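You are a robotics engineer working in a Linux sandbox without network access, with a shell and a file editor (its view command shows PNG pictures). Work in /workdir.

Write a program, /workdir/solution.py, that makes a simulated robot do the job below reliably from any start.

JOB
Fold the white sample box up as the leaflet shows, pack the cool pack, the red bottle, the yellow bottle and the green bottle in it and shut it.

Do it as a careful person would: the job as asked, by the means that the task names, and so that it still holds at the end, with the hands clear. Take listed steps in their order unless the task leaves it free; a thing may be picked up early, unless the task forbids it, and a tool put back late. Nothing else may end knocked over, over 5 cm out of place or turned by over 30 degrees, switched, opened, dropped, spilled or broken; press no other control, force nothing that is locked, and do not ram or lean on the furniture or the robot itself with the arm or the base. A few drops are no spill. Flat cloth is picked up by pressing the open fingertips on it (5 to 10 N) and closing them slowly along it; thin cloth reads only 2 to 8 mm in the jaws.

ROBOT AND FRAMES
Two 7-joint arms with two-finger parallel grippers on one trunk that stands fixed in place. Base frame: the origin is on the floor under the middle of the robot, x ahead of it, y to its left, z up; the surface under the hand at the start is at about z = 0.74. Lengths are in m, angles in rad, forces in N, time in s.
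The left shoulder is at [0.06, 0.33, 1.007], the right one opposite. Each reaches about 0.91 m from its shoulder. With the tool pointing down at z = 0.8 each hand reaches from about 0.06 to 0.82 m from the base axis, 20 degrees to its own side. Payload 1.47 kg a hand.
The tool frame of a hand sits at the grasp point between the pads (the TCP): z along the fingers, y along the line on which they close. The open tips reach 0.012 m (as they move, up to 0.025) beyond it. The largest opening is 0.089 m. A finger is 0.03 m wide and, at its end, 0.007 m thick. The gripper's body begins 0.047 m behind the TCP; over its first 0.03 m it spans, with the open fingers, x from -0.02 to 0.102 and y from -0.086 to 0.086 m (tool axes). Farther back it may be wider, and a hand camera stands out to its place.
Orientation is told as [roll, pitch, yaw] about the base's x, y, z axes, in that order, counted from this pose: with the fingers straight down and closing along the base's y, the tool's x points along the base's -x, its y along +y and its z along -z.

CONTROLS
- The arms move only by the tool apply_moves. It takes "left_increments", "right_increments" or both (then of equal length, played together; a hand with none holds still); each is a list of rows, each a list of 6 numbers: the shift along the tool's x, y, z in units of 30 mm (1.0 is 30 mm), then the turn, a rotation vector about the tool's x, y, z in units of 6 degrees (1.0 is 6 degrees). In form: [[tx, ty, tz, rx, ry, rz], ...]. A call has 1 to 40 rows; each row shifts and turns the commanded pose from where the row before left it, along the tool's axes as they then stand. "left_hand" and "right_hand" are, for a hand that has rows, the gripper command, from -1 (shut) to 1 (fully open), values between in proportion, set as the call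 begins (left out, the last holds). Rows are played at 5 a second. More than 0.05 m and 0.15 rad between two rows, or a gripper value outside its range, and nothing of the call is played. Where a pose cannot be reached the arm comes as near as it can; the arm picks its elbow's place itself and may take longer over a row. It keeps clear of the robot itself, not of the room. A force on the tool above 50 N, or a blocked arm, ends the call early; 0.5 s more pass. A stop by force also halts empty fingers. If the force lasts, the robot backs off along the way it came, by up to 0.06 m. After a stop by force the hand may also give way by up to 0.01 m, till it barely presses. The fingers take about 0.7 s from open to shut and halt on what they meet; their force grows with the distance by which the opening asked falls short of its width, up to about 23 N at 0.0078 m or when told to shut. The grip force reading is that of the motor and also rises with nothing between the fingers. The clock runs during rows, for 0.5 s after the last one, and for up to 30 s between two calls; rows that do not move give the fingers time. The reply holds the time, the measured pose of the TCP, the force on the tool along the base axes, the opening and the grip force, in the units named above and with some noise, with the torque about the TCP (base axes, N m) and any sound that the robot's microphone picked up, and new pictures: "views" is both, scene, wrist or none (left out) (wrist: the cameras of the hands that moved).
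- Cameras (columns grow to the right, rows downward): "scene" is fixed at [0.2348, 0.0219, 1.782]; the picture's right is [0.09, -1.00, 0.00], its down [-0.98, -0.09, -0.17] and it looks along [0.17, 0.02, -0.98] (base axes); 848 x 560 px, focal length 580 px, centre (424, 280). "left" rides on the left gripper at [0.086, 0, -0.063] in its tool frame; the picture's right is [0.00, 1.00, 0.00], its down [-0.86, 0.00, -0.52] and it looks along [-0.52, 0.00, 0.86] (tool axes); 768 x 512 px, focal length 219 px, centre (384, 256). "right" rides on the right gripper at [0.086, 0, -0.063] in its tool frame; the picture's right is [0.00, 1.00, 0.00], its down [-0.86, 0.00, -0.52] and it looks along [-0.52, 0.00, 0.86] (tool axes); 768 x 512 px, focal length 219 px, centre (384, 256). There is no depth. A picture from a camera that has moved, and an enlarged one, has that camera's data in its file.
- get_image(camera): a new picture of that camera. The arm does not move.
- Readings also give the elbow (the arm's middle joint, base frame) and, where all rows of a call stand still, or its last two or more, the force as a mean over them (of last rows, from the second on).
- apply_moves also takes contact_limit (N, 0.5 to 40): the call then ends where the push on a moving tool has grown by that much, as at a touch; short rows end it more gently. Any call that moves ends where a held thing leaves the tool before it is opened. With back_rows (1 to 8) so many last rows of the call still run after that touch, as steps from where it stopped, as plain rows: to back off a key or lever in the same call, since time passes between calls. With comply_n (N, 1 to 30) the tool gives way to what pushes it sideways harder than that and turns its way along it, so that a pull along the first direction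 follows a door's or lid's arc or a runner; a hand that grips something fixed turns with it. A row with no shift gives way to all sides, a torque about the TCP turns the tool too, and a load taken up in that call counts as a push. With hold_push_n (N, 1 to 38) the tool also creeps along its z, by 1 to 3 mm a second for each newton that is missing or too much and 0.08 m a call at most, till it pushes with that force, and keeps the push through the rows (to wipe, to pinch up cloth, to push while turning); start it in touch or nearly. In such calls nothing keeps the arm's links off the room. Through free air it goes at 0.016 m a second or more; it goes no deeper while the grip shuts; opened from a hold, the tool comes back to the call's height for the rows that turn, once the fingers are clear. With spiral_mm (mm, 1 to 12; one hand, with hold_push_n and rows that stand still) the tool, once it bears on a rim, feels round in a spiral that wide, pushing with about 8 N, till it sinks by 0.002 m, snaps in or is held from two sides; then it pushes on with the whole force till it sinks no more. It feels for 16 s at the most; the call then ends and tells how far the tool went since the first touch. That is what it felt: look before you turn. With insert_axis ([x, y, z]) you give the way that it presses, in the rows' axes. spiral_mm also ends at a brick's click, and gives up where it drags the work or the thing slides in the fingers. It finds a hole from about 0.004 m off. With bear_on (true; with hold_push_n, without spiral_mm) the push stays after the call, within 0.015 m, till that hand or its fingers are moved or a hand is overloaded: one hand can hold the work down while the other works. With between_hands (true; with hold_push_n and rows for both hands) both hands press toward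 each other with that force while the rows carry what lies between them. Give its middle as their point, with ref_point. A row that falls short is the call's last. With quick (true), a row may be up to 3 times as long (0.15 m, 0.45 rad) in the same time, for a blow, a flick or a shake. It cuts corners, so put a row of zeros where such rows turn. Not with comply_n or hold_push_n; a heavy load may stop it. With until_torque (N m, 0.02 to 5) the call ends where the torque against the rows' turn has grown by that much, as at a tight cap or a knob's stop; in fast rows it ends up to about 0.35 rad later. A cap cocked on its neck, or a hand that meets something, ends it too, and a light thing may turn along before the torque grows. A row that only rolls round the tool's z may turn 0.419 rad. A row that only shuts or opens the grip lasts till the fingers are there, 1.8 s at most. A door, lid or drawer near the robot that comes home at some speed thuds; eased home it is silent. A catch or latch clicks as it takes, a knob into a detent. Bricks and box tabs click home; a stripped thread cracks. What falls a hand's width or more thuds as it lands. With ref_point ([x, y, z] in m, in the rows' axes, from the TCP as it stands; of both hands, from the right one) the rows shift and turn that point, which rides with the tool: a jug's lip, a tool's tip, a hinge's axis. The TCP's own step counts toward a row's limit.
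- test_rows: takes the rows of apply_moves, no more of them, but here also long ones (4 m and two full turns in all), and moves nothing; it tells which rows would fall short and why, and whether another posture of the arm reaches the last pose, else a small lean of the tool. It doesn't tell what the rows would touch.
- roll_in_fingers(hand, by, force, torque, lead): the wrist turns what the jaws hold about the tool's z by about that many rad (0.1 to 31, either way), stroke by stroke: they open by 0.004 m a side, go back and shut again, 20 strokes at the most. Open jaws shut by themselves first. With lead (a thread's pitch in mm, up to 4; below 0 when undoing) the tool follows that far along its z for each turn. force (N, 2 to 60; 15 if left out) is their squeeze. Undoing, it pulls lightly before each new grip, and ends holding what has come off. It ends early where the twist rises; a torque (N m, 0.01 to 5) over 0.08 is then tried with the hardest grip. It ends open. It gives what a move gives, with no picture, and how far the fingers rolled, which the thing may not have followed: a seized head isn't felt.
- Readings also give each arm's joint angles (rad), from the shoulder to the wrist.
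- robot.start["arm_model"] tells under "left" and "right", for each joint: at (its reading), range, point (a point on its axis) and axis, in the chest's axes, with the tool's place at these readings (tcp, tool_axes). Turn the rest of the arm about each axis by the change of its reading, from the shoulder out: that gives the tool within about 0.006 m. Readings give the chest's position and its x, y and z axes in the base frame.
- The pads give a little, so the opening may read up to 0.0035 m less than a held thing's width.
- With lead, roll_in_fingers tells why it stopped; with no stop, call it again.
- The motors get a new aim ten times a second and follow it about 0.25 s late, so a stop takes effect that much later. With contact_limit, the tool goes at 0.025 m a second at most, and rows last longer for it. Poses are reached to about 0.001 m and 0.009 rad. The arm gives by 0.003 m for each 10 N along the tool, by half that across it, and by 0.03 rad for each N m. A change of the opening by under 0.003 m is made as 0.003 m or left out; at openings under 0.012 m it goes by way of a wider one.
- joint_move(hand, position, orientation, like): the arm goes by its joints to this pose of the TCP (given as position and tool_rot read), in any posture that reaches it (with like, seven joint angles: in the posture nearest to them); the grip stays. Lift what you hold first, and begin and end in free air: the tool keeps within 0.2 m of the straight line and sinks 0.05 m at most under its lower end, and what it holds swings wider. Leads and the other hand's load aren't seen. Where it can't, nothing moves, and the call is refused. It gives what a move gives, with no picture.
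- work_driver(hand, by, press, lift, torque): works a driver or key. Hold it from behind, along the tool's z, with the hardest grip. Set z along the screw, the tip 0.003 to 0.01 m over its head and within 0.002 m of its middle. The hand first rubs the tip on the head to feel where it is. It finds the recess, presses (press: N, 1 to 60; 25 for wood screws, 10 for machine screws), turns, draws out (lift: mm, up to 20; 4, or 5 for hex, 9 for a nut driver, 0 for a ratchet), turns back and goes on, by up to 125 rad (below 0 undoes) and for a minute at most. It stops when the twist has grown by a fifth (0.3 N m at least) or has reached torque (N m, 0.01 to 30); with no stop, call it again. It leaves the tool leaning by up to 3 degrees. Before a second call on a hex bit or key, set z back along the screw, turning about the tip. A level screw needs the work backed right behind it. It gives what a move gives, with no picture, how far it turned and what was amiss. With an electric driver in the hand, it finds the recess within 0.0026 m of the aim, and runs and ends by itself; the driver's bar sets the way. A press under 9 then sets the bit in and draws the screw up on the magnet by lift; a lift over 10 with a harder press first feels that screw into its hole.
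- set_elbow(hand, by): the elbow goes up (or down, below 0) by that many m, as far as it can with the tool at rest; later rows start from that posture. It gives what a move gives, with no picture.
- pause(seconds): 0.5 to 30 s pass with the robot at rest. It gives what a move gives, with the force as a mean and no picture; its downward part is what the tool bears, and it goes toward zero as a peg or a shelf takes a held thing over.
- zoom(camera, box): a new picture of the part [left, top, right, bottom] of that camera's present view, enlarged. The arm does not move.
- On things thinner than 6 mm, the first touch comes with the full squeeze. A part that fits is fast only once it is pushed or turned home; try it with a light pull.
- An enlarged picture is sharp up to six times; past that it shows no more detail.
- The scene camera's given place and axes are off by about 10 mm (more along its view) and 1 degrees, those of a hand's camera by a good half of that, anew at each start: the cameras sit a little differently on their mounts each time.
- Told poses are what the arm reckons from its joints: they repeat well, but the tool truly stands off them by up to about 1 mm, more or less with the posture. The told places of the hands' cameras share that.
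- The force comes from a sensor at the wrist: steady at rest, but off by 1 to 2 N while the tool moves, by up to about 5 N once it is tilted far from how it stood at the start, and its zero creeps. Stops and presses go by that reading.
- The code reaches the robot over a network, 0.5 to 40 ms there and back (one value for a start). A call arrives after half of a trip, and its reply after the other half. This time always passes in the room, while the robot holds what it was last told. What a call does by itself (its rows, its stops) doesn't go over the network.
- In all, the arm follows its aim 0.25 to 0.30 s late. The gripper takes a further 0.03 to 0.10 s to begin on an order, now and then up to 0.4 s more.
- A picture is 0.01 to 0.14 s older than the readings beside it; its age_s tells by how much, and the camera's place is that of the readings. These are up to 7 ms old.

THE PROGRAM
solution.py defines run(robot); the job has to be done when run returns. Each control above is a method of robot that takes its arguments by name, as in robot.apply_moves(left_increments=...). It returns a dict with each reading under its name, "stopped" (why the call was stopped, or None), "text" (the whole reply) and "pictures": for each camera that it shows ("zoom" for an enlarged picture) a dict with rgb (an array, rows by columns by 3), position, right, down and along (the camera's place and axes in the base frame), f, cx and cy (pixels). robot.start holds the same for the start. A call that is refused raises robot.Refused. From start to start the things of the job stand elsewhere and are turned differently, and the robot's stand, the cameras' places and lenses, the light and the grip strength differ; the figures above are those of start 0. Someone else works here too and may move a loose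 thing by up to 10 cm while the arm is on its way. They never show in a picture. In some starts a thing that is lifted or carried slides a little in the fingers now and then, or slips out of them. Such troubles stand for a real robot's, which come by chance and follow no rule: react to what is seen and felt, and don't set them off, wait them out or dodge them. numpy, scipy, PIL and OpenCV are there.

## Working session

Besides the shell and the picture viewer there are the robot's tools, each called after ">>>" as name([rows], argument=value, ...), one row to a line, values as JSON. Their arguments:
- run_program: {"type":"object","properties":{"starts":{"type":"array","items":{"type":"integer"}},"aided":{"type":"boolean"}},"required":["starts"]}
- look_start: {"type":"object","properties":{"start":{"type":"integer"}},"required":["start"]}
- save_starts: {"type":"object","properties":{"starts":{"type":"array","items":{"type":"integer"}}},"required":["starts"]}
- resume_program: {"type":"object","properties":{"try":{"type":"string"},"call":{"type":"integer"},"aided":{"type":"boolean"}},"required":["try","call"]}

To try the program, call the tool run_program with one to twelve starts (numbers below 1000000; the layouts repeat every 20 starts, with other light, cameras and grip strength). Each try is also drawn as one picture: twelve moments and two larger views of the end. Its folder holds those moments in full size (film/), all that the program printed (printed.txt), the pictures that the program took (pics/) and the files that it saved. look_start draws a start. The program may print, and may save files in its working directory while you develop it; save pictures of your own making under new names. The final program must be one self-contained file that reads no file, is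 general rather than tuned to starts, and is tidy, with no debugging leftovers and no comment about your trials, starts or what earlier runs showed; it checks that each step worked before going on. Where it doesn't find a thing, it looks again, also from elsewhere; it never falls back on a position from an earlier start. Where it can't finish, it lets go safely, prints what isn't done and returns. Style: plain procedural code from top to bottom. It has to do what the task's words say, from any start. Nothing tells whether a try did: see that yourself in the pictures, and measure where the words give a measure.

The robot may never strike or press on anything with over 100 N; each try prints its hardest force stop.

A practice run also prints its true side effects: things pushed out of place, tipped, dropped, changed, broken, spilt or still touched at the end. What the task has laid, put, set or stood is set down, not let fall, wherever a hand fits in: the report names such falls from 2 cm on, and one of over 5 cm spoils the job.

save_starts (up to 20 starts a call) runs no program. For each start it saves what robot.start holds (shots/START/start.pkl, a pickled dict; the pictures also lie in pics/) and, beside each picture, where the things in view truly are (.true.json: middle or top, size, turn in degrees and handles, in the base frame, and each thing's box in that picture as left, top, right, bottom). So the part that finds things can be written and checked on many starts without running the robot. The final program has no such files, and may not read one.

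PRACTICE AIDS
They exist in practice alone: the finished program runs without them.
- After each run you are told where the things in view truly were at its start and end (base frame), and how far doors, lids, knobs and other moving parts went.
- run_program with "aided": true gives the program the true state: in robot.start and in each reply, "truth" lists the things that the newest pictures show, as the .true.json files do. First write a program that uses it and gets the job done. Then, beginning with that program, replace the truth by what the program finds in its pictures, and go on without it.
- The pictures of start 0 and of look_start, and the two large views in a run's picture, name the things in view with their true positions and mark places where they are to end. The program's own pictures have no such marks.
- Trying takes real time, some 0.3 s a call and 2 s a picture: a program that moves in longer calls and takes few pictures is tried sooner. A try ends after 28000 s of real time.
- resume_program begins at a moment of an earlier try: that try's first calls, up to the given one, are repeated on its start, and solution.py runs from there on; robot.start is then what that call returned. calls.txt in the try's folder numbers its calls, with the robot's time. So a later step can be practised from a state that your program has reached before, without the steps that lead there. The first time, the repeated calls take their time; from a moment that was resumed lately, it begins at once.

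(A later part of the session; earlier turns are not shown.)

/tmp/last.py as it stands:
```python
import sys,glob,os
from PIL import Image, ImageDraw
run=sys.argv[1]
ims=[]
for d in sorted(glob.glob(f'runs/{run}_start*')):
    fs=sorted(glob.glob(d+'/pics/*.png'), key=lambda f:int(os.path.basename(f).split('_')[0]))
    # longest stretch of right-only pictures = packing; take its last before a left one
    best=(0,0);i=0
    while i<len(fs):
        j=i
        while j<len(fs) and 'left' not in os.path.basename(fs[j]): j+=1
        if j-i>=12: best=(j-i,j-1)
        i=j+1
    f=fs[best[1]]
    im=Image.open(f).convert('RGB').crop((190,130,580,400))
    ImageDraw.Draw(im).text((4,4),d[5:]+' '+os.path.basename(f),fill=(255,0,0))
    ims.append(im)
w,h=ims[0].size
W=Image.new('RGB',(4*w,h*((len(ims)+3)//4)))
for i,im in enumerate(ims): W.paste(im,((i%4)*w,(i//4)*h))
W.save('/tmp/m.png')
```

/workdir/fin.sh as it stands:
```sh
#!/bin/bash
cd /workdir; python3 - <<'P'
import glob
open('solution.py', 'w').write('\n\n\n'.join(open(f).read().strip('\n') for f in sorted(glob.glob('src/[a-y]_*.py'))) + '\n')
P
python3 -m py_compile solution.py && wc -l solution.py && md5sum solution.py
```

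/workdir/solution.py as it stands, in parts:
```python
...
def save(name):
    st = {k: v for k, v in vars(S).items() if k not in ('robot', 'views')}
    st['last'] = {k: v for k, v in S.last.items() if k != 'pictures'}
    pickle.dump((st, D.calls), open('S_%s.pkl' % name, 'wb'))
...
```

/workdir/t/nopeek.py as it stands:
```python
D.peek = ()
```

```bash
cd /workdir; grep -vE "HEARD|NOT DONE|STOP" runs/091_start512/log.txt | cut -c1-125 | head -64
```

```text
[298] yellow bottle at [162.7 -16.7   0. ] -170 miss 0.41 true [174.  -13.8  22. ] 12 tilt 89
   [301] hold yellow bottle across gap 50 room 27.6 [437.6  56.4   0. ] 98 ([0.44, 0.045, 0.762], -81.0, 89)
   [305] hold yellow bottle across gap 50 room 24.8 [442.5  43.1   8. ] -81 ([0.44, 0.045, 0.762], -81.0, 89)
   [312] hold yellow bottle across gap 50 room 25.7 [442.2  43.9   8. ] -81 ([0.44, 0.045, 0.762], -81.0, 89)
   [312] hold yellow bottle ends gap 89 room 26.0 [467. -13.   8.] -81 ([0.44, 0.045, 0.762], -81.0, 89)
   [316] hold yellow bottle ends gap 89 room 26.0 [467. -13.   8.] -81 ([0.44, 0.045, 0.762], -81.0, 89)
[333] yellow bottle at [22.4  2.5  3. ] 90 miss 0.18 true [22.1  1.6 18. ] 90 tilt 90
=== CASE -25 0 30
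   [333] hold yellow bottle ends gap 89 room -1.6 [462.8 195.6   3. ] -2 ([0.462, 0.196, 0.758], -3.0, 90)
   [337] hold yellow bottle ends gap 89 room -1.0 [463.8 194.2   3. ] -2 ([0.462, 0.196, 0.758], -3.0, 90)
   [345] hold yellow bottle ends gap 89 room -0.9 [463.7 195.8   3. ] -3 ([0.462, 0.196, 0.758], -3.0, 90)
   set down at [-24.9   0.4  37.7]
[359] yellow bottle at [-46.1  -6.3  29.3] -148 miss 0.56 true [-32.1   2.2  47. ] 33 tilt 97
   [359] hold yellow bottle across gap 50 room 19.6 [457.2 264.4  29.3] 120 ([0.465, 0.25, 0.787], -60.0, 97)
   [366] hold yellow bottle across gap 50 room 17.3 [458.5 266.3  34.6] 120 ([0.465, 0.25, 0.787], -60.0, 97)
   [366] hold yellow bottle ends gap 89 room 14.9 [466.7 -10.    8. ] 120 ([0.465, 0.25, 0.787], -60.0, 97)
   [370] hold yellow bottle ends gap 89 room 14.9 [466.7 -10.    8. ] 120 ([0.465, 0.25, 0.787], -60.0, 97)
   [374] hold yellow bottle ends gap 89 room 26.2 [475.4 -25.3   8. ] -59 ([0.474, -0.024, 0.763], -60.0, 90)
[391] yellow bottle at [22.3  2.7  3. ] 90 miss 0.20 true [21.9  1.7 18. ] 90 tilt 90
=== CASE 20 0 10
   [391] hold yellow bottle ends gap 89 room -1.4 [463.  195.5   3. ] -3 ([0.462, 0.196, 0.758], -3.0, 90)
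   [395] hold yellow bottle ends gap 89 room -0.8 [463.9 194.    3. ] -3 ([0.462, 0.196, 0.758], -3.0, 90)
   set down at [19.5  0.3 38.1]
[409] yellow bottle at [24.1 -7.2 19.4] -159 miss 0.84 true [42.1 -1.5 30. ] 24 tilt 80
   [409] hold yellow bottle ends gap 89 room 15.5 [453.1 194.2  19.4] 109 ([0.458, 0.176, 0.77], -68.0, 80)
   [413] hold yellow bottle across gap 50 room 8.0 [458.  177.7  14.6] -53 ([0.458, 0.176, 0.77], -68.0, 80)
   [417] hold yellow bottle across gap 38 room 3.8 [455.6 191.8   3. ] 108 ([0.458, 0.176, 0.77], -68.0, 80)
   [424] hold yellow bottle across gap 50 room 2.7 [454.7 190.3   3. ] 109 ([0.458, 0.176, 0.77], -68.0, 80)
   [424] hold yellow bottle ends gap 89 room 16.4 [476.2 -25.2   8. ] 109 ([0.458, 0.176, 0.77], -68.0, 80)
   [428] hold yellow bottle ends gap 89 room 16.4 [476.2 -25.2   8. ] 109 ([0.458, 0.176, 0.77], -68.0, 80)
   [432] hold yellow bottle ends gap 89 room 24.0 [486.1 -50.8   8. ] -70 ([0.485, -0.049, 0.763], -71.0, 90)
[449] yellow bottle at [22.3  2.7  3. ] 90 miss 0.17 true [21.8  1.6 18. ] 89 tilt 90
=== CASE 218 78 100
   [449] hold yellow bottle ends gap 89 room -1.4 [463.1 195.5   3. ] -2 ([0.462, 0.196, 0.758], -3.0, 90)
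   [453] hold yellow bottle ends gap 89 room -0.5 [464.4 194.4   3. ] -2 ([0.462, 0.196, 0.758], -3.0, 90)
   set down at [217.7  78.2  43.9]
[467] yellow bottle at [214.9  78.2  37. ] 100 miss 0.32 true [214.9  76.7  53. ] 100 tilt 90
   [467] hold yellow bottle ends gap 89 room 50.9 [530.6  -0.1  37. ] 8 ([0.529, 0.0, 0.793], 8.0, 90)
[484] yellow bottle at [20.2  1.8  3. ] 91 miss 0.18 true [19.8  1.3 18. ] 91 tilt 90
=== CASE 108 0 10
   [484] hold yellow bottle ends gap 89 room -2.0 [462.5 197.6   3. ] -2 ([0.462, 0.198, 0.758], -2.0, 90)
   [488] hold yellow bottle ends gap 89 room -1.4 [463.4 196.4   3. ] -1 ([0.462, 0.198, 0.758], -2.0, 90)
   [492] hold yellow bottle ends gap 89 room -1.6 [463.1 196.1   3. ] -1 ([0.462, 0.198, 0.758], -2.0, 90)
   set down at [108.7   0.2  49.1]
[506] yellow bottle at [178.9 -47.5   0. ] 108 miss 1.01 true [178.4 -47.6  20. ] 106 tilt 155
   [506] hold yellow bottle ends gap 89 room 15.2 [406.1  41.5   0. ] 15 ([0.406, 0.042, 0.76], 13.0, 155)
   [510] hold yellow bottle ends gap 89 room 4.8 [402.6  85.1   0. ] 15 ([0.4, 0.086, 0.755], 15.0, 180)
[527] yellow bottle at [19.6  2.9  3. ] 92 miss 0.27 true [20.1  1.5 18. ] 90 tilt 180
=== CASE 78 0 5
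   [527] hold yellow bottle ends gap 89 room -1.2 [463.4 198.5   3. ] 0 ([0.462, 0.198, 0.758], -2.0, 180)
   [531] hold yellow bottle ends gap 89 room -0.7 [464.2 197.1   3. ] 0 ([0.462, 0.198, 0.758], -2.0, 180)
   [535] hold yellow bottle ends gap 89 room -1.2 [463.5 197.    3. ] 0 ([0.462, 0.198, 0.758], -2.0, 180)
   set down at [77.9 -0.2 49.4]
[549] yellow bottle at [56.4 -3.1 15.7] -179 miss 0.38 true [70.3 -3.6 42. ] 1 tilt 138
   [549] hold yellow bottle across gap 50 room 17.0 [456.1 161.9  15.7] 88 ([0.455, 0.148, 0.782], -91.0, 138)
   [553] hold yellow bottle ends gap 89 room 17.1 [456.7 144.8  21.1] -91 ([0.455, 0.148, 0.782], -91.0, 138)
   [561] hold yellow bottle ends gap 89 room 15.8 [456.8 145.7   3. ] -90 ([0.455, 0.148, 0.782], -91.0, 138)
[567] TROUBLE the fingers do not get round the yellow bottle
[573] yellow bottle at [55.1 -4.5 15.2] 178 miss 0.38 true [69.3 -5.4 41. ] -0 tilt 139
   [576] hold yellow bottle across gap 50 room 16.8 [454.5 163.1  15.2] 86 ([0.453, 0.149, 0.781], -93.0, 139)
   [580] hold yellow bottle across gap 50 room 6.8 [454.4 146.2  20.7] -93 ([0.453, 0.149, 0.781], -93.0, 139)
   [588] hold yellow bottle across gap 50 room 4.8 [454.5 146.4   3. ] -92 ([0.453, 0.149, 0.781], -93.0, 139)
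   [595] hold yellow bottle across gap 50 room 4.8 [454.5 146.4   3. ] -92 ([0.453, 0.149, 0.781], -93.0, 139)
   [595] hold yellow bottle across gap 50 room 20.7 [402.6  85.8   0. ] -92 ([0.453, 0.149, 0.781], -93.0, 139)
```

```bash
cd /workdir && ./fin.sh && awk 'length>119' solution.py | head; cp -r src /tmp/src_092; cp solution.py /tmp/solution_092.py; diff /tmp/solution_082.py solution.py
```

```text
1896 solution.py
4a2394f1077eb2f95e6abc2f6b236bb1  solution.py
1554c1554
<     """How far the open fingers stay from the other things, and the whole hand from the box."""
---
>     """How far the open fingers stay from the things beside this one, and the whole hand from the box."""
1559c1559
<         if neighbour != name:
---
>         if neighbour != name and thing.at[2] > S.things[name].at[2] - 12:
1574c1574,1575
<     In a hold across, the hand leans, so that it reaches the far end of the box."""
---
>     In a hold across, the hand leans, so that it reaches the far end of the box. A kind of hold that
>     has failed at this place gives way to the other."""
1580c1581,1582
<     holds.sort(key=lambda hold: abs(roll_of('right', grasp(name, hold))) / 40
---
>     failed = [by_ends for by_ends, at in S.failed_holds if np.linalg.norm(at - thing.at) < 25]
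>     holds.sort(key=lambda hold: abs(roll_of('right', grasp(name, hold))) / 40 + 30 * failed.count(hold.by_ends)
1603c1605
<               and abs(sin(S.things[name].yaw - before.yaw)) < 0.2 and finger_room(name, hold) > -count):
---
>               and abs(sin(S.things[name].yaw - before.yaw)) < 0.2 and finger_room(name, hold) > -count ** 2):
1610c1612,1617
<     if not go('right', grasp(name, hold), step=20, settle=2, touch=4):
---
>     touched = not go('right', grasp(name, hold), step=20, settle=2, touch=4)
>     down = distance(S.aim['right'], grasp(name, hold))[0] < BOARD
>     if down:
>         go('right', shifted('right', 3 * UP * touched), 0, settle=3)
>     if not (down and held(hold)):
>         S.failed_holds.append((hold.by_ends, S.things[name].at))
1612,1614d1618
<     grip('right', 0)
<     if not held(hold):
<         raise Trouble(f'the {name} is not in the fingers')
1875c1879
<     S.box, S.locked, S.things, S.laid, S.spots = None, {}, {}, {}, []
---
>     S.box, S.locked, S.things, S.laid, S.spots, S.failed_holds = None, {}, {}, {}, [], []
```

>>> run_program(starts=[612,618,601,602,604,605,607,609,611,614])

```text
start 612: the program ran to its end; ended at 816 s after 408 calls; force stops 0; side effects: none; picture: runs/092_start612/film.png
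truly, at the start (base frame, m): white sample box middle [0.602, 0.259, 0.741], turned -110.0 degrees; cool pack middle [0.492, -0.123, 0.758], turned -77.0 degrees; white sample box inside top [0.604, 0.259, 0.743], turned -110.0 degrees; red bottle middle [0.408, -0.026, 0.763], turned -77.0 degrees; yellow bottle middle [0.467, -0.013, 0.763], turned -77.0 degrees; green bottle middle [0.525, 0.001, 0.763], turned -77.0 degrees; white sample board middle [0.479, -0.065, 0.744], turned -77.0 degrees; white sample box inner wall middle [0.471, 0.308, 0.741], turned to 0.0 degrees (shut 90.0, open 0.0); white sample box wall top middle [0.494, 0.299, 0.741], turned to -0.0 degrees (shut 90.0, open 0.0); white sample box front wall middle [0.517, 0.291, 0.741], turned to -0.0 degrees (shut 90.0, open 0.0); white sample box right side middle [0.561, 0.148, 0.741], turned to 0.0 degrees (shut 90.0, open 0.0); white sample box right front ear middle [0.474, 0.181, 0.741], turned to -0.0 degrees (shut 90.0, open 0.0); white sample box left front ear middle [0.556, 0.402, 0.741], turned to -0.0 degrees (shut 90.0, open 0.0); white sample box right back ear middle [0.646, 0.117, 0.741], turned to 0.0 degrees (shut 90.0, open 0.0); white sample box left side middle [0.643, 0.37, 0.741], turned to 0.0 degrees (shut 90.0, open 0.0); white sample box right lid wing middle [0.733, 0.096, 0.741], turned to 0.0 degrees (shut 90.0, open 0.0)
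truly, at the end (base frame, m): white sample box inside top [0.448, 0.228, 0.743], turned -92.0 degrees; white sample box wall top middle [0.38, 0.23, 0.785], turned to 87.1 degrees (shut 90.0, open 0.0); white sample box lid middle [0.453, 0.228, 0.785], turned to 92.6 degrees (shut 90.0, open 0.0); white sample box lid flap middle [0.388, 0.23, 0.768], turned to 86.7 degrees (shut 90.0, open 0.0); white sample box inner wall middle [0.384, 0.23, 0.764], turned to 91.9 degrees (shut 90.0, open 0.0); white sample box front wall middle [0.377, 0.23, 0.763], turned to 89.3 degrees (shut 90.0, open 0.0); white sample box right lid wing middle [0.448, 0.135, 0.769], turned to 87.3 degrees (shut 90.0, open 0.0); white sample box right side middle [0.443, 0.131, 0.763], turned to 89.3 degrees (shut 90.0, open 0.0); white sample box left lid wing middle [0.453, 0.321, 0.769], turned to 87.2 degrees (shut 90.0, open 0.0); white sample box left side middle [0.449, 0.325, 0.763], turned to 89.0 degrees (shut 90.0, open 0.0); white sample box back wall middle [0.516, 0.226, 0.763], turned to 87.0 degrees (shut 90.0, open 0.0); white sample box left back ear middle [0.514, 0.299, 0.763], turned to 89.3 degrees (shut 90.0, open 0.0); white sample board middle [0.479, -0.065, 0.744], turned -77.0 degrees
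truly, parts that move: white sample box inner wall turns from 90 (shut) to 0 (open) degrees: 0 at the start, 0 to 101.3 on the way, 91.9 at the end; white sample box wall top turns from 90 (shut) to 0 (open) degrees: -0 at the start, -0 to 97.8 on the way, 87.1 at the end; white sample box front wall turns from 90 (shut) to 0 (open) degrees: -0 at the start, -0 to 91.6 on the way, 89.3 at the end; white sample box right side turns from 90 (shut) to 0 (open) degrees: 0 at the start, 0 to 138.7 on the way, 89.3 at the end; white sample box right front ear turns from 90 (shut) to 0 (open) degrees: -0 at the start, -7.8 to 167.8 on the way, 89.5 at the end; white sample box left front ear turns from 90 (shut) to 0 (open) degrees: -0 at the start, -16.8 to 167.1 on the way, 89.5 at the end; white sample box right back ear turns from 90 (shut) to 0 (open) degrees: 0 at the start, -7.8 to 172 on the way, 89.2 at the end; white sample box left side turns from 90 (shut) to 0 (open) degrees: 0 at the start, 0 to 142.6 on the way, 89 at the end
The box is folded, packed and shut.

start 618: the program ran to its end; ended at 791 s after 400 calls; force stops 0; side effects: none; picture: runs/092_start618/film.png
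truly, at the start (base frame, m): white sample box middle [0.363, 0.334, 0.741], turned -66.0 degrees; cool pack middle [0.506, -0.062, 0.758], turned -34.0 degrees; white sample box inside top [0.365, 0.335, 0.743], turned -66.0 degrees; red bottle middle [0.379, -0.049, 0.763], turned -34.0 degrees; yellow bottle middle [0.412, 0.001, 0.763], turned -34.0 degrees; green bottle middle [0.446, 0.051, 0.763], turned -34.0 degrees; white sample board middle [0.457, -0.029, 0.744], turned -34.0 degrees; white sample box lid middle [0.525, 0.405, 0.741], turned to 0.0 degrees (shut 90.0, open 0.0); white sample box back wall middle [0.446, 0.371, 0.741], turned to -0.0 degrees (shut 90.0, open 0.0); white sample box left lid wing middle [0.484, 0.505, 0.741], turned to 0.0 degrees (shut 90.0, open 0.0); white sample box lid flap middle [0.599, 0.437, 0.741], turned to 0.0 degrees (shut 90.0, open 0.0); white sample box left back ear middle [0.398, 0.478, 0.741], turned to 0.0 degrees (shut 90.0, open 0.0); white sample box right lid wing middle [0.57, 0.307, 0.741], turned to 0.0 degrees (shut 90.0, open 0.0); white sample box right back ear middle [0.493, 0.262, 0.741], turned to 0.0 degrees (shut 90.0, open 0.0); white sample box left side middle [0.316, 0.443, 0.741], turned to 0.0 degrees (shut 90.0, open 0.0); white sample box right side middle [0.41, 0.226, 0.741], turned to 0.0 degrees (shut 90.0, open 0.0)
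truly, at the end (base frame, m): white sample box wall top middle [0.316, 0.252, 0.785], turned to 84.0 degrees (shut 90.0, open 0.0); white sample box lid middle [0.389, 0.248, 0.785], turned to 92.8 degrees (shut 90.0, open 0.0); white sample box lid flap middle [0.324, 0.252, 0.768], turned to 86.6 degrees (shut 90.0, open 0.0); white sample box inner wall middle [0.32, 0.252, 0.764], turned to 95.0 degrees (shut 90.0, open 0.0); white sample box front wall middle [0.313, 0.252, 0.763], turned to 89.3 degrees (shut 90.0, open 0.0); white sample box right lid wing middle [0.381, 0.156, 0.769], turned to 87.5 degrees (shut 90.0, open 0.0); white sample box right side middle [0.376, 0.152, 0.763], turned to 89.8 degrees (shut 90.0, open 0.0); white sample box left lid wing middle [0.392, 0.341, 0.769], turned to 87.3 degrees (shut 90.0, open 0.0); white sample box left side middle [0.388, 0.345, 0.763], turned to 89.1 degrees (shut 90.0, open 0.0); white sample box back wall middle [0.452, 0.244, 0.763], turned to 87.0 degrees (shut 90.0, open 0.0); white sample box left back ear middle [0.452, 0.317, 0.763], turned to 89.4 degrees (shut 90.0, open 0.0); white sample board middle [0.456, -0.033, 0.744], turned -33.0 degrees
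truly, parts that move: white sample box lid turns from 90 (shut) to 0 (open) degrees: 0 at the start, -0.2 to 92.8 on the way, 92.8 at the end; white sample box back wall turns from 90 (shut) to 0 (open) degrees: -0 at the start, -0.4 to 89.3 on the way, 87 at the end; white sample box left lid wing turns from 90 (shut) to 0 (open) degrees: 0 at the start, -1.2 to 105 on the way, 87.3 at the end; white sample box lid flap turns from 90 (shut) to 0 (open) degrees: 0 at the start, 0 to 107.8 on the way, 86.6 at the end; white sample box left back ear turns from 90 (shut) to 0 (open) degrees: 0 at the start, -16.2 to 172 on the way, 89.4 at the end; white sample box right lid wing turns from 90 (shut) to 0 (open) degrees: 0 at the start, -0.6 to 104 on the way, 87.5 at the end; white sample box right back ear turns from 90 (shut) to 0 (open) degrees: 0 at the start, -12.7 to 172 on the way, 89.2 at the end; white sample box left side turns from 90 (shut) to 0 (open) degrees: 0 at the start, 0 to 142.4 on the way, 89.1 at the end
The box is folded, packed and shut.

start 601: the program ran to its end; ended at 757 s after 389 calls; force stops 0; side effects: none; picture: runs/092_start601/film.png
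truly, at the start (base frame, m): white sample box middle [0.434, 0.331, 0.741], turned -46.0 degrees; cool pack middle [0.482, -0.095, 0.758], turned 27.0 degrees; white sample box inside top [0.435, 0.333, 0.743], turned -46.0 degrees; red bottle middle [0.407, -0.2, 0.763], turned 27.0 degrees; yellow bottle middle [0.38, -0.146, 0.763], turned 27.0 degrees; green bottle middle [0.353, -0.092, 0.763], turned 27.0 degrees; white sample box right front ear middle [0.45, 0.182, 0.741], turned to -0.0 degrees (shut 90.0, open 0.0); white sample box wall top middle [0.351, 0.25, 0.741], turned to -0.0 degrees (shut 90.0, open 0.0); white sample box front wall middle [0.369, 0.268, 0.741], turned to -0.0 degrees (shut 90.0, open 0.0); white sample box inner wall middle [0.334, 0.233, 0.741], turned to 0.0 degrees (shut 90.0, open 0.0); white sample box right side middle [0.516, 0.247, 0.741], turned to 0.0 degrees (shut 90.0, open 0.0); white sample board middle [0.428, -0.122, 0.744], turned 27.0 degrees; white sample box right back ear middle [0.581, 0.31, 0.741], turned to 0.0 degrees (shut 90.0, open 0.0); white sample box left front ear middle [0.285, 0.351, 0.741], turned to -0.0 degrees (shut 90.0, open 0.0); white sample box back wall middle [0.499, 0.395, 0.741], turned to -0.0 degrees (shut 90.0, open 0.0); white sample box left side middle [0.351, 0.416, 0.741], turned to 0.0 degrees (shut 90.0, open 0.0)
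truly, at the end (base frame, m): white sample box inside top [0.422, 0.222, 0.743], turned -91.0 degrees; white sample box wall top middle [0.354, 0.224, 0.785], turned to 85.4 degrees (shut 90.0, open 0.0); white sample box lid middle [0.427, 0.222, 0.785], turned to 92.6 degrees (shut 90.0, open 0.0); white sample box lid flap middle [0.363, 0.224, 0.768], turned to 86.7 degrees (shut 90.0, open 0.0); white sample box inner wall middle [0.358, 0.224, 0.764], turned to 93.7 degrees (shut 90.0, open 0.0); white sample box front wall middle [0.351, 0.224, 0.763], turned to 89.3 degrees (shut 90.0, open 0.0); white sample box right lid wing middle [0.422, 0.13, 0.769], turned to 87.3 degrees (shut 90.0, open 0.0); white sample box right side middle [0.418, 0.126, 0.763], turned to 89.2 degrees (shut 90.0, open 0.0); white sample box left lid wing middle [0.427, 0.315, 0.769], turned to 87.2 degrees (shut 90.0, open 0.0); white sample box left side middle [0.423, 0.319, 0.763], turned to 89.0 degrees (shut 90.0, open 0.0); white sample box back wall middle [0.491, 0.221, 0.763], turned to 87.0 degrees (shut 90.0, open 0.0); white sample box left back ear middle [0.488, 0.293, 0.763], turned to 89.4 degrees (shut 90.0, open 0.0); white sample board middle [0.428, -0.122, 0.744], turned 27.0 degrees
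truly, parts that move: white sample box right front ear turns from 90 (shut) to 0 (open) degrees: -0 at the start, -8.4 to 167.9 on the way, 89.5 at the end; white sample box wall top turns from 90 (shut) to 0 (open) degrees: -0 at the start, -0 to 96.8 on the way, 85.4 at the end; white sample box front wall turns from 90 (shut) to 0 (open) degrees: -0 at the start, -0.1 to 91.7 on the way, 89.3 at the end; white sample box inner wall turns from 90 (shut) to 0 (open) degrees: 0 at the start, 0 to 101.9 on the way, 93.7 at the end; white sample box right side turns from 90 (shut) to 0 (open) degrees: 0 at the start, 0 to 138.9 on the way, 89.2 at the end; white sample box right back ear turns from 90 (shut) to 0 (open) degrees: 0 at the start, -8.4 to 172 on the way, 90.1 at the end; white sample box left front ear turns from 90 (shut) to 0 (open) degrees: -0 at the start, -16.7 to 169.6 on the way, 89.5 at the end; white sample box back wall turns from 90 (shut) to 0 (open) degrees: -0 at the start, -0.2 to 90.4 on the way, 87 at the end
The box is folded, packed and shut.

start 602: the program ran to its end; ended at 762 s after 384 calls; force stops 0; side effects: none; picture: runs/092_start602/film.png
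truly, at the start (base frame, m): white sample box middle [0.484, 0.243, 0.741], turned -48.0 degrees; cool pack middle [0.544, 0.017, 0.758], turned 109.0 degrees; white sample box inside top [0.485, 0.244, 0.743], turned -48.0 degrees; red bottle middle [0.638, -0.07, 0.763], turned 109.0 degrees; yellow bottle middle [0.581, -0.09, 0.763], turned 109.0 degrees; green bottle middle [0.524, -0.11, 0.763], turned 109.0 degrees; white sample box front wall middle [0.416, 0.182, 0.741], turned to -0.0 degrees (shut 90.0, open 0.0); white sample box wall top middle [0.398, 0.165, 0.741], turned to -0.0 degrees (shut 90.0, open 0.0); white sample box inner wall middle [0.38, 0.149, 0.741], turned to 0.0 degrees (shut 90.0, open 0.0); white sample board middle [0.563, -0.039, 0.744], turned 109.0 degrees; white sample box left front ear middle [0.335, 0.268, 0.741], turned to -0.0 degrees (shut 90.0, open 0.0); white sample box left side middle [0.404, 0.331, 0.741], turned to 0.0 degrees (shut 90.0, open 0.0); white sample box right front ear middle [0.495, 0.094, 0.741], turned to -0.0 degrees (shut 90.0, open 0.0); white sample box back wall middle [0.551, 0.304, 0.741], turned to -0.0 degrees (shut 90.0, open 0.0); white sample box right side middle [0.563, 0.156, 0.741], turned to 0.0 degrees (shut 90.0, open 0.0); white sample box left back ear middle [0.471, 0.391, 0.741], turned to 0.0 degrees (shut 90.0, open 0.0)
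truly, at the end (base frame, m): white sample box inside top [0.407, 0.245, 0.743], turned -90.0 degrees; white sample box wall top middle [0.339, 0.245, 0.785], turned to 87.9 degrees (shut 90.0, open 0.0); white sample box lid middle [0.413, 0.245, 0.785], turned to 92.9 degrees (shut 90.0, open 0.0); white sample box lid flap middle [0.348, 0.245, 0.767], turned to 86.5 degrees (shut 90.0, open 0.0); white sample box inner wall middle [0.343, 0.245, 0.764], turned to 91.1 degrees (shut 90.0, open 0.0); white sample box front wall middle [0.336, 0.245, 0.763], turned to 89.3 degrees (shut 90.0, open 0.0); white sample box right lid wing middle [0.41, 0.153, 0.768], turned to 87.4 degrees (shut 90.0, open 0.0); white sample box right side middle [0.406, 0.149, 0.763], turned to 89.5 degrees (shut 90.0, open 0.0); white sample box left lid wing middle [0.41, 0.338, 0.768], turned to 87.3 degrees (shut 90.0, open 0.0); white sample box left side middle [0.405, 0.342, 0.763], turned to 89.1 degrees (shut 90.0, open 0.0); white sample box back wall middle [0.476, 0.246, 0.763], turned to 87.0 degrees (shut 90.0, open 0.0); white sample box left back ear middle [0.471, 0.318, 0.763], turned to 89.3 degrees (shut 90.0, open 0.0); white sample board middle [0.563, -0.039, 0.744], turned 109.0 degrees
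truly, parts that move: white sample box front wall turns from 90 (shut) to 0 (open) degrees: -0 at the start, -0 to 91.7 on the way, 89.3 at the end; white sample box wall top turns from 90 (shut) to 0 (open) degrees: -0 at the start, -0 to 97.9 on the way, 87.9 at the end; white sample box inner wall turns from 90 (shut) to 0 (open) degrees: 0 at the start, 0 to 107.4 on the way, 91.1 at the end; white sample box left front ear turns from 90 (shut) to 0 (open) degrees: -0 at the start, -21.1 to 169 on the way, 89.5 at the end; white sample box left side turns from 90 (shut) to 0 (open) degrees: 0 at the start, 0 to 144.4 on the way, 89.1 at the end; white sample box right front ear turns from 90 (shut) to 0 (open) degrees: -0 at the start, -12.3 to 166 on the way, 89.5 at the end; white sample box back wall turns from 90 (shut) to 0 (open) degrees: -0 at the start, -0 to 87.5 on the way, 87 at the end; white sample box right side turns from 90 (shut) to 0 (open) degrees: 0 at the start, 0 to 140.8 on the way, 89.5 at the end
The box is folded, packed and shut.

start 604: the program ran to its end; ended at 808 s after 411 calls; force stops 0; side effects: none; picture: runs/092_start604/film.png
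truly, at the start (base frame, m): white sample box middle [0.468, 0.206, 0.741], turned 98.0 degrees; cool pack middle [0.482, -0.045, 0.758], turned 44.0 degrees; white sample box inside top [0.467, 0.205, 0.743], turned 98.0 degrees; red bottle middle [0.441, -0.166, 0.763], turned 44.0 degrees; yellow bottle middle [0.4, -0.123, 0.763], turned 44.0 degrees; green bottle middle [0.358, -0.08, 0.763], turned 44.0 degrees; white sample board middle [0.438, -0.086, 0.744], turned 44.0 degrees; white sample box right front ear middle [0.545, 0.335, 0.741], turned to -0.0 degrees (shut 90.0, open 0.0); white sample box right side middle [0.453, 0.323, 0.741], turned to 0.0 degrees (shut 90.0, open 0.0); white sample box front wall middle [0.558, 0.218, 0.741], turned to -0.0 degrees (shut 90.0, open 0.0); white sample box wall top middle [0.583, 0.221, 0.741], turned to -0.0 degrees (shut 90.0, open 0.0); white sample box inner wall middle [0.607, 0.224, 0.741], turned to 0.0 degrees (shut 90.0, open 0.0); white sample box right back ear middle [0.364, 0.311, 0.741], turned to 0.0 degrees (shut 90.0, open 0.0); white sample box back wall middle [0.378, 0.194, 0.741], turned to -0.0 degrees (shut 90.0, open 0.0); white sample box left front ear middle [0.576, 0.101, 0.741], turned to -0.0 degrees (shut 90.0, open 0.0); white sample box left back ear middle [0.395, 0.077, 0.741], turned to 0.0 degrees (shut 90.0, open 0.0)
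truly, at the end (base frame, m): white sample box wall top middle [0.329, 0.236, 0.785], turned to 83.7 degrees (shut 90.0, open 0.0); white sample box lid middle [0.402, 0.234, 0.785], turned to 92.6 degrees (shut 90.0, open 0.0); white sample box lid flap middle [0.337, 0.236, 0.768], turned to 86.8 degrees (shut 90.0, open 0.0); white sample box inner wall middle [0.333, 0.236, 0.764], turned to 95.3 degrees (shut 90.0, open 0.0); white sample box front wall middle [0.326, 0.236, 0.763], turned to 89.3 degrees (shut 90.0, open 0.0); white sample box right lid wing middle [0.397, 0.142, 0.769], turned to 87.2 degrees (shut 90.0, open 0.0); white sample box left lid wing middle [0.401, 0.327, 0.769], turned to 87.2 degrees (shut 90.0, open 0.0); white sample box right side middle [0.393, 0.138, 0.763], turned to 89.0 degrees (shut 90.0, open 0.0); white sample box left side middle [0.397, 0.331, 0.763], turned to 89.0 degrees (shut 90.0, open 0.0); white sample box back wall middle [0.465, 0.233, 0.763], turned to 87.0 degrees (shut 90.0, open 0.0); white sample box left back ear middle [0.462, 0.306, 0.763], turned to 89.5 degrees (shut 90.0, open 0.0); white sample board middle [0.438, -0.087, 0.744], turned 44.0 degrees
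truly, parts that move: white sample box right front ear turns from 90 (shut) to 0 (open) degrees: -0 at the start, -7.9 to 168.7 on the way, 89.5 at the end; white sample box right side turns from 90 (shut) to 0 (open) degrees: 0 at the start, 0 to 138.6 on the way, 89 at the end; white sample box front wall turns from 90 (shut) to 0 (open) degrees: -0 at the start, -0 to 91.6 on the way, 89.3 at the end; white sample box wall top turns from 90 (shut) to 0 (open) degrees: -0 at the start, -0 to 96.7 on the way, 83.7 at the end; white sample box inner wall turns from 90 (shut) to 0 (open) degrees: 0 at the start, 0 to 109.1 on the way, 95.3 at the end; white sample box right back ear turns from 90 (shut) to 0 (open) degrees: 0 at the start, -7.8 to 172 on the way, 90.1 at the end; white sample box back wall turns from 90 (shut) to 0 (open) degrees: -0 at the start, -0.4 to 89.6 on the way, 87 at the end; white sample box left front ear turns from 90 (shut) to 0 (open) degrees: -0 at the start, -13.7 to 170 on the way, 89.5 at the end
The box is folded, packed and shut.

start 605: the program ran to its end; ended at 854 s after 419 calls; force stops 0; side effects: none; picture: runs/092_start605/film.png
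truly, at the start (base frame, m): white sample box middle [0.487, 0.222, 0.741], turned 17.0 degrees; cool pack middle [0.451, -0.051, 0.758], turned -177.0 degrees; white sample box inside top [0.487, 0.223, 0.743], turned 17.0 degrees; red bottle middle [0.561, 0.015, 0.763], turned -177.0 degrees; yellow bottle middle [0.564, -0.045, 0.763], turned -177.0 degrees; green bottle middle [0.567, -0.105, 0.763], turned -177.0 degrees; white sample board middle [0.51, -0.048, 0.744], turned -177.0 degrees; white sample box left side middle [0.374, 0.188, 0.741], turned to 0.0 degrees (shut 90.0, open 0.0); white sample box left back ear middle [0.349, 0.274, 0.741], turned to 0.0 degrees (shut 90.0, open 0.0); white sample box left front ear middle [0.401, 0.099, 0.741], turned to -0.0 degrees (shut 90.0, open 0.0); white sample box back wall middle [0.461, 0.308, 0.741], turned to -0.0 degrees (shut 90.0, open 0.0); white sample box left lid wing middle [0.333, 0.362, 0.741], turned to 0.0 degrees (shut 90.0, open 0.0); white sample box front wall middle [0.513, 0.135, 0.741], turned to -0.0 degrees (shut 90.0, open 0.0); white sample box inner wall middle [0.528, 0.087, 0.741], turned to 0.0 degrees (shut 90.0, open 0.0); white sample box lid middle [0.437, 0.39, 0.741], turned to 0.0 degrees (shut 90.0, open 0.0); white sample box wall top middle [0.521, 0.111, 0.741], turned to -0.0 degrees (shut 90.0, open 0.0)
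truly, at the end (base frame, m): white sample box inside top [0.421, 0.223, 0.743], turned -93.0 degrees; white sample box wall top middle [0.353, 0.227, 0.785], turned to 87.6 degrees (shut 90.0, open 0.0); white sample box lid middle [0.427, 0.223, 0.785], turned to 92.8 degrees (shut 90.0, open 0.0); white sample box lid flap middle [0.362, 0.227, 0.768], turned to 86.6 degrees (shut 90.0, open 0.0); white sample box inner wall middle [0.357, 0.227, 0.764], turned to 91.5 degrees (shut 90.0, open 0.0); white sample box front wall middle [0.35, 0.228, 0.763], turned to 89.3 degrees (shut 90.0, open 0.0); white sample box right lid wing middle [0.418, 0.131, 0.769], turned to 87.5 degrees (shut 90.0, open 0.0); white sample box right side middle [0.414, 0.127, 0.763], turned to 89.8 degrees (shut 90.0, open 0.0); white sample box left lid wing middle [0.429, 0.316, 0.769], turned to 87.3 degrees (shut 90.0, open 0.0); white sample box left side middle [0.425, 0.32, 0.763], turned to 89.0 degrees (shut 90.0, open 0.0); white sample box back wall middle [0.49, 0.219, 0.763], turned to 87.0 degrees (shut 90.0, open 0.0); white sample box left back ear middle [0.49, 0.292, 0.763], turned to 89.3 degrees (shut 90.0, open 0.0); white sample board middle [0.51, -0.048, 0.744], turned -177.0 degrees
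truly, parts that move: white sample box left side turns from 90 (shut) to 0 (open) degrees: 0 at the start, 0 to 145.8 on the way, 89 at the end; white sample box left back ear turns from 90 (shut) to 0 (open) degrees: 0 at the start, -24.7 to 172 on the way, 89.3 at the end; white sample box left front ear turns from 90 (shut) to 0 (open) degrees: -0 at the start, -24.7 to 170.1 on the way, 89.5 at the end; white sample box back wall turns from 90 (shut) to 0 (open) degrees: -0 at the start, -0.3 to 90 on the way, 87 at the end; white sample box left lid wing turns from 90 (shut) to 0 (open) degrees: 0 at the start, -0.9 to 105.1 on the way, 87.3 at the end; white sample box front wall turns from 90 (shut) to 0 (open) degrees: -0 at the start, -0 to 91.7 on the way, 89.3 at the end; white sample box inner wall turns from 90 (shut) to 0 (open) degrees: 0 at the start, 0 to 106.8 on the way, 91.5 at the end; white sample box lid turns from 90 (shut) to 0 (open) degrees: 0 at the start, -0.1 to 92.8 on the way, 92.8 at the end
The box is folded, packed and shut.

start 607: the program ran to its end; ended at 762 s after 391 calls; force stops 0; side effects: none; picture: runs/092_start607/film.png
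truly, at the start (base frame, m): white sample box middle [0.482, 0.34, 0.741], turned -24.0 degrees; cool pack middle [0.41, -0.183, 0.758], turned -127.0 degrees; white sample box inside top [0.483, 0.342, 0.743], turned -24.0 degrees; red bottle middle [0.43, -0.056, 0.763], turned -127.0 degrees; yellow bottle middle [0.478, -0.092, 0.763], turned -127.0 degrees; green bottle middle [0.526, -0.128, 0.763], turned -127.0 degrees; white sample box back wall middle [0.519, 0.423, 0.741], turned to -0.0 degrees (shut 90.0, open 0.0); white sample board middle [0.446, -0.135, 0.744], turned -127.0 degrees; white sample box right side middle [0.59, 0.292, 0.741], turned to 0.0 degrees (shut 90.0, open 0.0); white sample box front wall middle [0.446, 0.257, 0.741], turned to -0.0 degrees (shut 90.0, open 0.0); white sample box right back ear middle [0.627, 0.375, 0.741], turned to 0.0 degrees (shut 90.0, open 0.0); white sample box left side middle [0.374, 0.388, 0.741], turned to 0.0 degrees (shut 90.0, open 0.0); white sample box wall top middle [0.436, 0.235, 0.741], turned to -0.0 degrees (shut 90.0, open 0.0); white sample box left back ear middle [0.411, 0.471, 0.741], turned to 0.0 degrees (shut 90.0, open 0.0); white sample box right front ear middle [0.553, 0.208, 0.741], turned to -0.0 degrees (shut 90.0, open 0.0); white sample box lid middle [0.554, 0.502, 0.741], turned to 0.0 degrees (shut 90.0, open 0.0)
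truly, at the end (base frame, m): white sample box wall top middle [0.268, 0.227, 0.785], turned to 84.1 degrees (shut 90.0, open 0.0); white sample box lid middle [0.341, 0.224, 0.785], turned to 92.9 degrees (shut 90.0, open 0.0); white sample box lid flap middle [0.276, 0.227, 0.767], turned to 86.5 degrees (shut 90.0, open 0.0); white sample box inner wall middle [0.272, 0.227, 0.764], turned to 94.9 degrees (shut 90.0, open 0.0); white sample box front wall middle [0.265, 0.228, 0.763], turned to 89.3 degrees (shut 90.0, open 0.0); white sample box right lid wing middle [0.334, 0.131, 0.768], turned to 87.4 degrees (shut 90.0, open 0.0); white sample box right side middle [0.329, 0.128, 0.763], turned to 89.5 degrees (shut 90.0, open 0.0); white sample box left lid wing middle [0.343, 0.316, 0.768], turned to 87.3 degrees (shut 90.0, open 0.0); white sample box left side middle [0.339, 0.321, 0.763], turned to 89.1 degrees (shut 90.0, open 0.0); white sample box back wall middle [0.404, 0.22, 0.763], turned to 87.0 degrees (shut 90.0, open 0.0); white sample box left back ear middle [0.403, 0.293, 0.763], turned to 89.4 degrees (shut 90.0, open 0.0); white sample board middle [0.446, -0.135, 0.744], turned -127.0 degrees
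truly, parts that move: white sample box back wall turns from 90 (shut) to 0 (open) degrees: -0 at the start, -0.8 to 90.6 on the way, 87 at the end; white sample box right side turns from 90 (shut) to 0 (open) degrees: 0 at the start, 0 to 140.6 on the way, 89.5 at the end; white sample box front wall turns from 90 (shut) to 0 (open) degrees: -0 at the start, -0 to 91.7 on the way, 89.3 at the end; white sample box right back ear turns from 90 (shut) to 0 (open) degrees: 0 at the start, -12.2 to 172 on the way, 89.2 at the end; white sample box left side turns from 90 (shut) to 0 (open) degrees: 0 at the start, 0 to 143.9 on the way, 89.1 at the end; white sample box wall top turns from 90 (shut) to 0 (open) degrees: -0 at the start, -0 to 97.6 on the way, 84.1 at the end; white sample box left back ear turns from 90 (shut) to 0 (open) degrees: 0 at the start, -19.8 to 172 on the way, 89.4 at the end; white sample box right front ear turns from 90 (shut) to 0 (open) degrees: -0 at the start, -12.2 to 169.8 on the way, 89.5 at the end
The box is folded, packed and shut.

start 609: the program ran to its end; ended at 860 s after 427 calls; force stops 0; side effects: none; picture: runs/092_start609/film.png
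truly, at the start (base frame, m): white sample box middle [0.366, 0.367, 0.741], turned -39.0 degrees; cool pack middle [0.432, -0.024, 0.758], turned 73.0 degrees; white sample box inside top [0.367, 0.368, 0.743], turned -39.0 degrees; red bottle middle [0.457, -0.15, 0.763], turned 73.0 degrees; yellow bottle middle [0.4, -0.132, 0.763], turned 73.0 degrees; green bottle middle [0.342, -0.115, 0.763], turned 73.0 degrees; white sample box right side middle [0.457, 0.293, 0.741], turned to 0.0 degrees (shut 90.0, open 0.0); white sample box right front ear middle [0.399, 0.221, 0.741], turned to -0.0 degrees (shut 90.0, open 0.0); white sample box right back ear middle [0.514, 0.363, 0.741], turned to 0.0 degrees (shut 90.0, open 0.0); white sample box front wall middle [0.308, 0.297, 0.741], turned to -0.0 degrees (shut 90.0, open 0.0); white sample box back wall middle [0.423, 0.438, 0.741], turned to -0.0 degrees (shut 90.0, open 0.0); white sample box wall top middle [0.293, 0.277, 0.741], turned to -0.0 degrees (shut 90.0, open 0.0); white sample board middle [0.415, -0.081, 0.744], turned 73.0 degrees; white sample box inner wall middle [0.277, 0.258, 0.741], turned to 0.0 degrees (shut 90.0, open 0.0); white sample box right lid wing middle [0.562, 0.438, 0.741], turned to 0.0 degrees (shut 90.0, open 0.0); white sample box lid middle [0.477, 0.504, 0.741], turned to 0.0 degrees (shut 90.0, open 0.0)
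truly, at the end (base frame, m): white sample box wall top middle [0.289, 0.239, 0.785], turned to 85.3 degrees (shut 90.0, open 0.0); white sample box lid middle [0.361, 0.231, 0.785], turned to 92.3 degrees (shut 90.0, open 0.0); white sample box lid flap middle [0.297, 0.238, 0.769], turned to 87.0 degrees (shut 90.0, open 0.0); white sample box inner wall middle [0.292, 0.238, 0.764], turned to 93.7 degrees (shut 90.0, open 0.0); white sample box front wall middle [0.285, 0.239, 0.763], turned to 89.3 degrees (shut 90.0, open 0.0); white sample box right lid wing middle [0.349, 0.139, 0.769], turned to 87.2 degrees (shut 90.0, open 0.0); white sample box left lid wing middle [0.368, 0.324, 0.769], turned to 87.2 degrees (shut 90.0, open 0.0); white sample box right side middle [0.345, 0.136, 0.763], turned to 89.0 degrees (shut 90.0, open 0.0); white sample box left side middle [0.364, 0.328, 0.763], turned to 89.0 degrees (shut 90.0, open 0.0); white sample box back wall middle [0.424, 0.225, 0.763], turned to 87.0 degrees (shut 90.0, open 0.0); white sample box left back ear middle [0.427, 0.298, 0.763], turned to 89.4 degrees (shut 90.0, open 0.0); white sample board middle [0.415, -0.081, 0.744], turned 73.0 degrees
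truly, parts that move: white sample box right side turns from 90 (shut) to 0 (open) degrees: 0 at the start, 0 to 139.9 on the way, 89 at the end; white sample box right front ear turns from 90 (shut) to 0 (open) degrees: -0 at the start, -10.3 to 170.8 on the way, 89.5 at the end; white sample box right back ear turns from 90 (shut) to 0 (open) degrees: 0 at the start, -10.3 to 172 on the way, 89.2 at the end; white sample box front wall turns from 90 (shut) to 0 (open) degrees: -0 at the start, -0 to 91.7 on the way, 89.3 at the end; white sample box back wall turns from 90 (shut) to 0 (open) degrees: -0 at the start, -0.5 to 90.6 on the way, 87 at the end; white sample box wall top turns from 90 (shut) to 0 (open) degrees: -0 at the start, -0 to 95.5 on the way, 85.3 at the end; white sample box inner wall turns from 90 (shut) to 0 (open) degrees: 0 at the start, 0 to 109.1 on the way, 93.7 at the end; white sample box right lid wing turns from 90 (shut) to 0 (open) degrees: 0 at the start, 0 to 105.1 on the way, 87.2 at the end
The box is folded, packed and shut.

start 611: the program ran to its end; ended at 837 s after 416 calls; force stops 0; side effects: none; picture: runs/092_start611/film.png
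truly, at the start (base frame, m): white sample box middle [0.457, 0.276, 0.741], turned 39.0 degrees; cool pack middle [0.375, 0.003, 0.758], turned 177.0 degrees; white sample box inside top [0.456, 0.278, 0.743], turned 39.0 degrees; red bottle middle [0.491, 0.058, 0.763], turned 177.0 degrees; yellow bottle middle [0.488, -0.002, 0.763], turned 177.0 degrees; green bottle middle [0.485, -0.062, 0.763], turned 177.0 degrees; white sample board middle [0.435, 0.0, 0.744], turned 177.0 degrees; white sample box right back ear middle [0.491, 0.421, 0.741], turned to 0.0 degrees (shut 90.0, open 0.0); white sample box back wall middle [0.4, 0.347, 0.741], turned to -0.0 degrees (shut 90.0, open 0.0); white sample box right side middle [0.548, 0.351, 0.741], turned to 0.0 degrees (shut 90.0, open 0.0); white sample box right lid wing middle [0.427, 0.483, 0.741], turned to 0.0 degrees (shut 90.0, open 0.0); white sample box lid middle [0.345, 0.413, 0.741], turned to -0.0 degrees (shut 90.0, open 0.0); white sample box right front ear middle [0.607, 0.28, 0.741], turned to -0.0 degrees (shut 90.0, open 0.0); white sample box front wall middle [0.515, 0.206, 0.741], turned to -0.0 degrees (shut 90.0, open 0.0); white sample box left front ear middle [0.425, 0.13, 0.741], turned to -0.0 degrees (shut 90.0, open 0.0); white sample box wall top middle [0.531, 0.187, 0.741], turned to -0.0 degrees (shut 90.0, open 0.0)
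truly, at the end (base frame, m): white sample box wall top middle [0.329, 0.256, 0.785], turned to 87.5 degrees (shut 90.0, open 0.0); white sample box lid middle [0.402, 0.251, 0.785], turned to 92.6 degrees (shut 90.0, open 0.0); white sample box lid flap middle [0.337, 0.255, 0.768], turned to 86.7 degrees (shut 90.0, open 0.0); white sample box inner wall middle [0.333, 0.256, 0.764], turned to 91.6 degrees (shut 90.0, open 0.0); white sample box front wall middle [0.326, 0.256, 0.763], turned to 89.3 degrees (shut 90.0, open 0.0); white sample box right lid wing middle [0.394, 0.159, 0.769], turned to 87.4 degrees (shut 90.0, open 0.0); white sample box left lid wing middle [0.405, 0.344, 0.769], turned to 87.2 degrees (shut 90.0, open 0.0); white sample box right side middle [0.389, 0.155, 0.763], turned to 89.5 degrees (shut 90.0, open 0.0); white sample box left side middle [0.401, 0.348, 0.763], turned to 89.0 degrees (shut 90.0, open 0.0); white sample box back wall middle [0.465, 0.248, 0.763], turned to 87.0 degrees (shut 90.0, open 0.0); white sample box left back ear middle [0.465, 0.32, 0.763], turned to 89.3 degrees (shut 90.0, open 0.0); white sample board middle [0.435, 0.0, 0.744], turned 177.0 degrees
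truly, parts that move: white sample box right back ear turns from 90 (shut) to 0 (open) degrees: 0 at the start, -10.7 to 172 on the way, 90.1 at the end; white sample box back wall turns from 90 (shut) to 0 (open) degrees: -0 at the start, -0.4 to 89.7 on the way, 87 at the end; white sample box right side turns from 90 (shut) to 0 (open) degrees: 0 at the start, 0 to 140 on the way, 89.5 at the end; white sample box right lid wing turns from 90 (shut) to 0 (open) degrees: 0 at the start, -0.8 to 103.8 on the way, 87.4 at the end; white sample box lid turns from 90 (shut) to 0 (open) degrees: -0 at the start, -0.1 to 92.6 on the way, 92.6 at the end; white sample box right front ear turns from 90 (shut) to 0 (open) degrees: -0 at the start, -10.7 to 167.7 on the way, 89.5 at the end; white sample box front wall turns from 90 (shut) to 0 (open) degrees: -0 at the start, -0 to 91.7 on the way, 89.3 at the end; white sample box left front ear turns from 90 (shut) to 0 (open) degrees: -0 at the start, -28.5 to 169.5 on the way, 89.5 at the end
The box is folded, packed and shut.

start 614: the program ran to its end; ended at 814 s after 413 calls; force stops 0; side effects: none; picture: runs/092_start614/film.png
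truly, at the start (base frame, m): white sample box middle [0.476, 0.152, 0.741], turned 84.0 degrees; cool pack middle [0.425, -0.122, 0.758], turned 6.0 degrees; white sample box inside top [0.474, 0.153, 0.743], turned 84.0 degrees; red bottle middle [0.318, -0.194, 0.763], turned 6.0 degrees; yellow bottle middle [0.312, -0.134, 0.763], turned 6.0 degrees; green bottle middle [0.305, -0.074, 0.763], turned 6.0 degrees; white sample box back wall middle [0.386, 0.163, 0.741], turned to -0.0 degrees (shut 90.0, open 0.0); white sample box right side middle [0.489, 0.27, 0.741], turned to 0.0 degrees (shut 90.0, open 0.0); white sample box right back ear middle [0.4, 0.28, 0.741], turned to 0.0 degrees (shut 90.0, open 0.0); white sample box front wall middle [0.566, 0.142, 0.741], turned to -0.0 degrees (shut 90.0, open 0.0); white sample box right front ear middle [0.582, 0.259, 0.741], turned to -0.0 degrees (shut 90.0, open 0.0); white sample box wall top middle [0.591, 0.139, 0.741], turned to -0.0 degrees (shut 90.0, open 0.0); white sample box left side middle [0.463, 0.035, 0.741], turned to 0.0 degrees (shut 90.0, open 0.0); white sample box lid middle [0.301, 0.172, 0.741], turned to 0.0 degrees (shut 90.0, open 0.0); white sample box inner wall middle [0.615, 0.137, 0.741], turned to 0.0 degrees (shut 90.0, open 0.0); white sample box left back ear middle [0.373, 0.045, 0.741], turned to 0.0 degrees (shut 90.0, open 0.0)
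truly, at the end (base frame, m): white sample box wall top middle [0.347, 0.228, 0.785], turned to 87.2 degrees (shut 90.0, open 0.0); white sample box lid middle [0.421, 0.224, 0.785], turned to 92.8 degrees (shut 90.0, open 0.0); white sample box lid flap middle [0.356, 0.227, 0.768], turned to 86.6 degrees (shut 90.0, open 0.0); white sample box inner wall middle [0.351, 0.228, 0.764], turned to 91.9 degrees (shut 90.0, open 0.0); white sample box front wall middle [0.344, 0.228, 0.763], turned to 89.3 degrees (shut 90.0, open 0.0); white sample box right lid wing middle [0.414, 0.132, 0.769], turned to 87.3 degrees (shut 90.0, open 0.0); white sample box right side middle [0.409, 0.128, 0.763], turned to 89.3 degrees (shut 90.0, open 0.0); white sample box left lid wing middle [0.422, 0.317, 0.769], turned to 87.3 degrees (shut 90.0, open 0.0); white sample box left side middle [0.418, 0.322, 0.763], turned to 89.0 degrees (shut 90.0, open 0.0); white sample box back wall middle [0.484, 0.222, 0.763], turned to 87.0 degrees (shut 90.0, open 0.0); white sample box left back ear middle [0.483, 0.294, 0.763], turned to 89.4 degrees (shut 90.0, open 0.0); white sample board middle [0.365, -0.128, 0.744], turned 6.0 degrees; blue work t-shirt middle [0.605, 0.718, 0.784], its own corners (two of the hem, then the upper outer ends) [[0.699, 0.727, 0.745], [0.594, 0.699, 0.742], [0.685, 0.847, 0.752], [0.674, 0.658, 0.741]], the middle of its top edge [0.494, 0.75, 0.745], 12% lying open
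truly, parts that move: white sample box back wall turns from 90 (shut) to 0 (open) degrees: -0 at the start, -0.8 to 90.6 on the way, 87 at the end; white sample box right side turns from 90 (shut) to 0 (open) degrees: 0 at the start, 0 to 138.9 on the way, 89.3 at the end; white sample box right back ear turns from 90 (shut) to 0 (open) degrees: 0 at the start, -8.4 to 172 on the way, 89.2 at the end; white sample box front wall turns from 90 (shut) to 0 (open) degrees: -0 at the start, -0 to 91.7 on the way, 89.3 at the end; white sample box right front ear turns from 90 (shut) to 0 (open) degrees: -0 at the start, -8.4 to 169.6 on the way, 89.5 at the end; white sample box wall top turns from 90 (shut) to 0 (open) degrees: -0 at the start, -0 to 97.8 on the way, 87.2 at the end; white sample box left side turns from 90 (shut) to 0 (open) degrees: 0 at the start, 0 to 142.2 on the way, 89 at the end; white sample box lid turns from 90 (shut) to 0 (open) degrees: 0 at the start, -0.2 to 92.8 on the way, 92.8 at the end
The box is folded, packed and shut.
```

```bash
cd /workdir && python3 /tmp/last.py 092 && python3 -c "
from PIL import Image
im=Image.open('/tmp/m.png'); im.resize((im.width*3//4,im.height*3//4),Image.LANCZOS).save('/tmp/m2.png')" && md5sum solution.py runs/092_start614/solution.py
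```

```text
4a2394f1077eb2f95e6abc2f6b236bb1  solution.py
4a2394f1077eb2f95e6abc2f6b236bb1  runs/092_start614/solution.py
```

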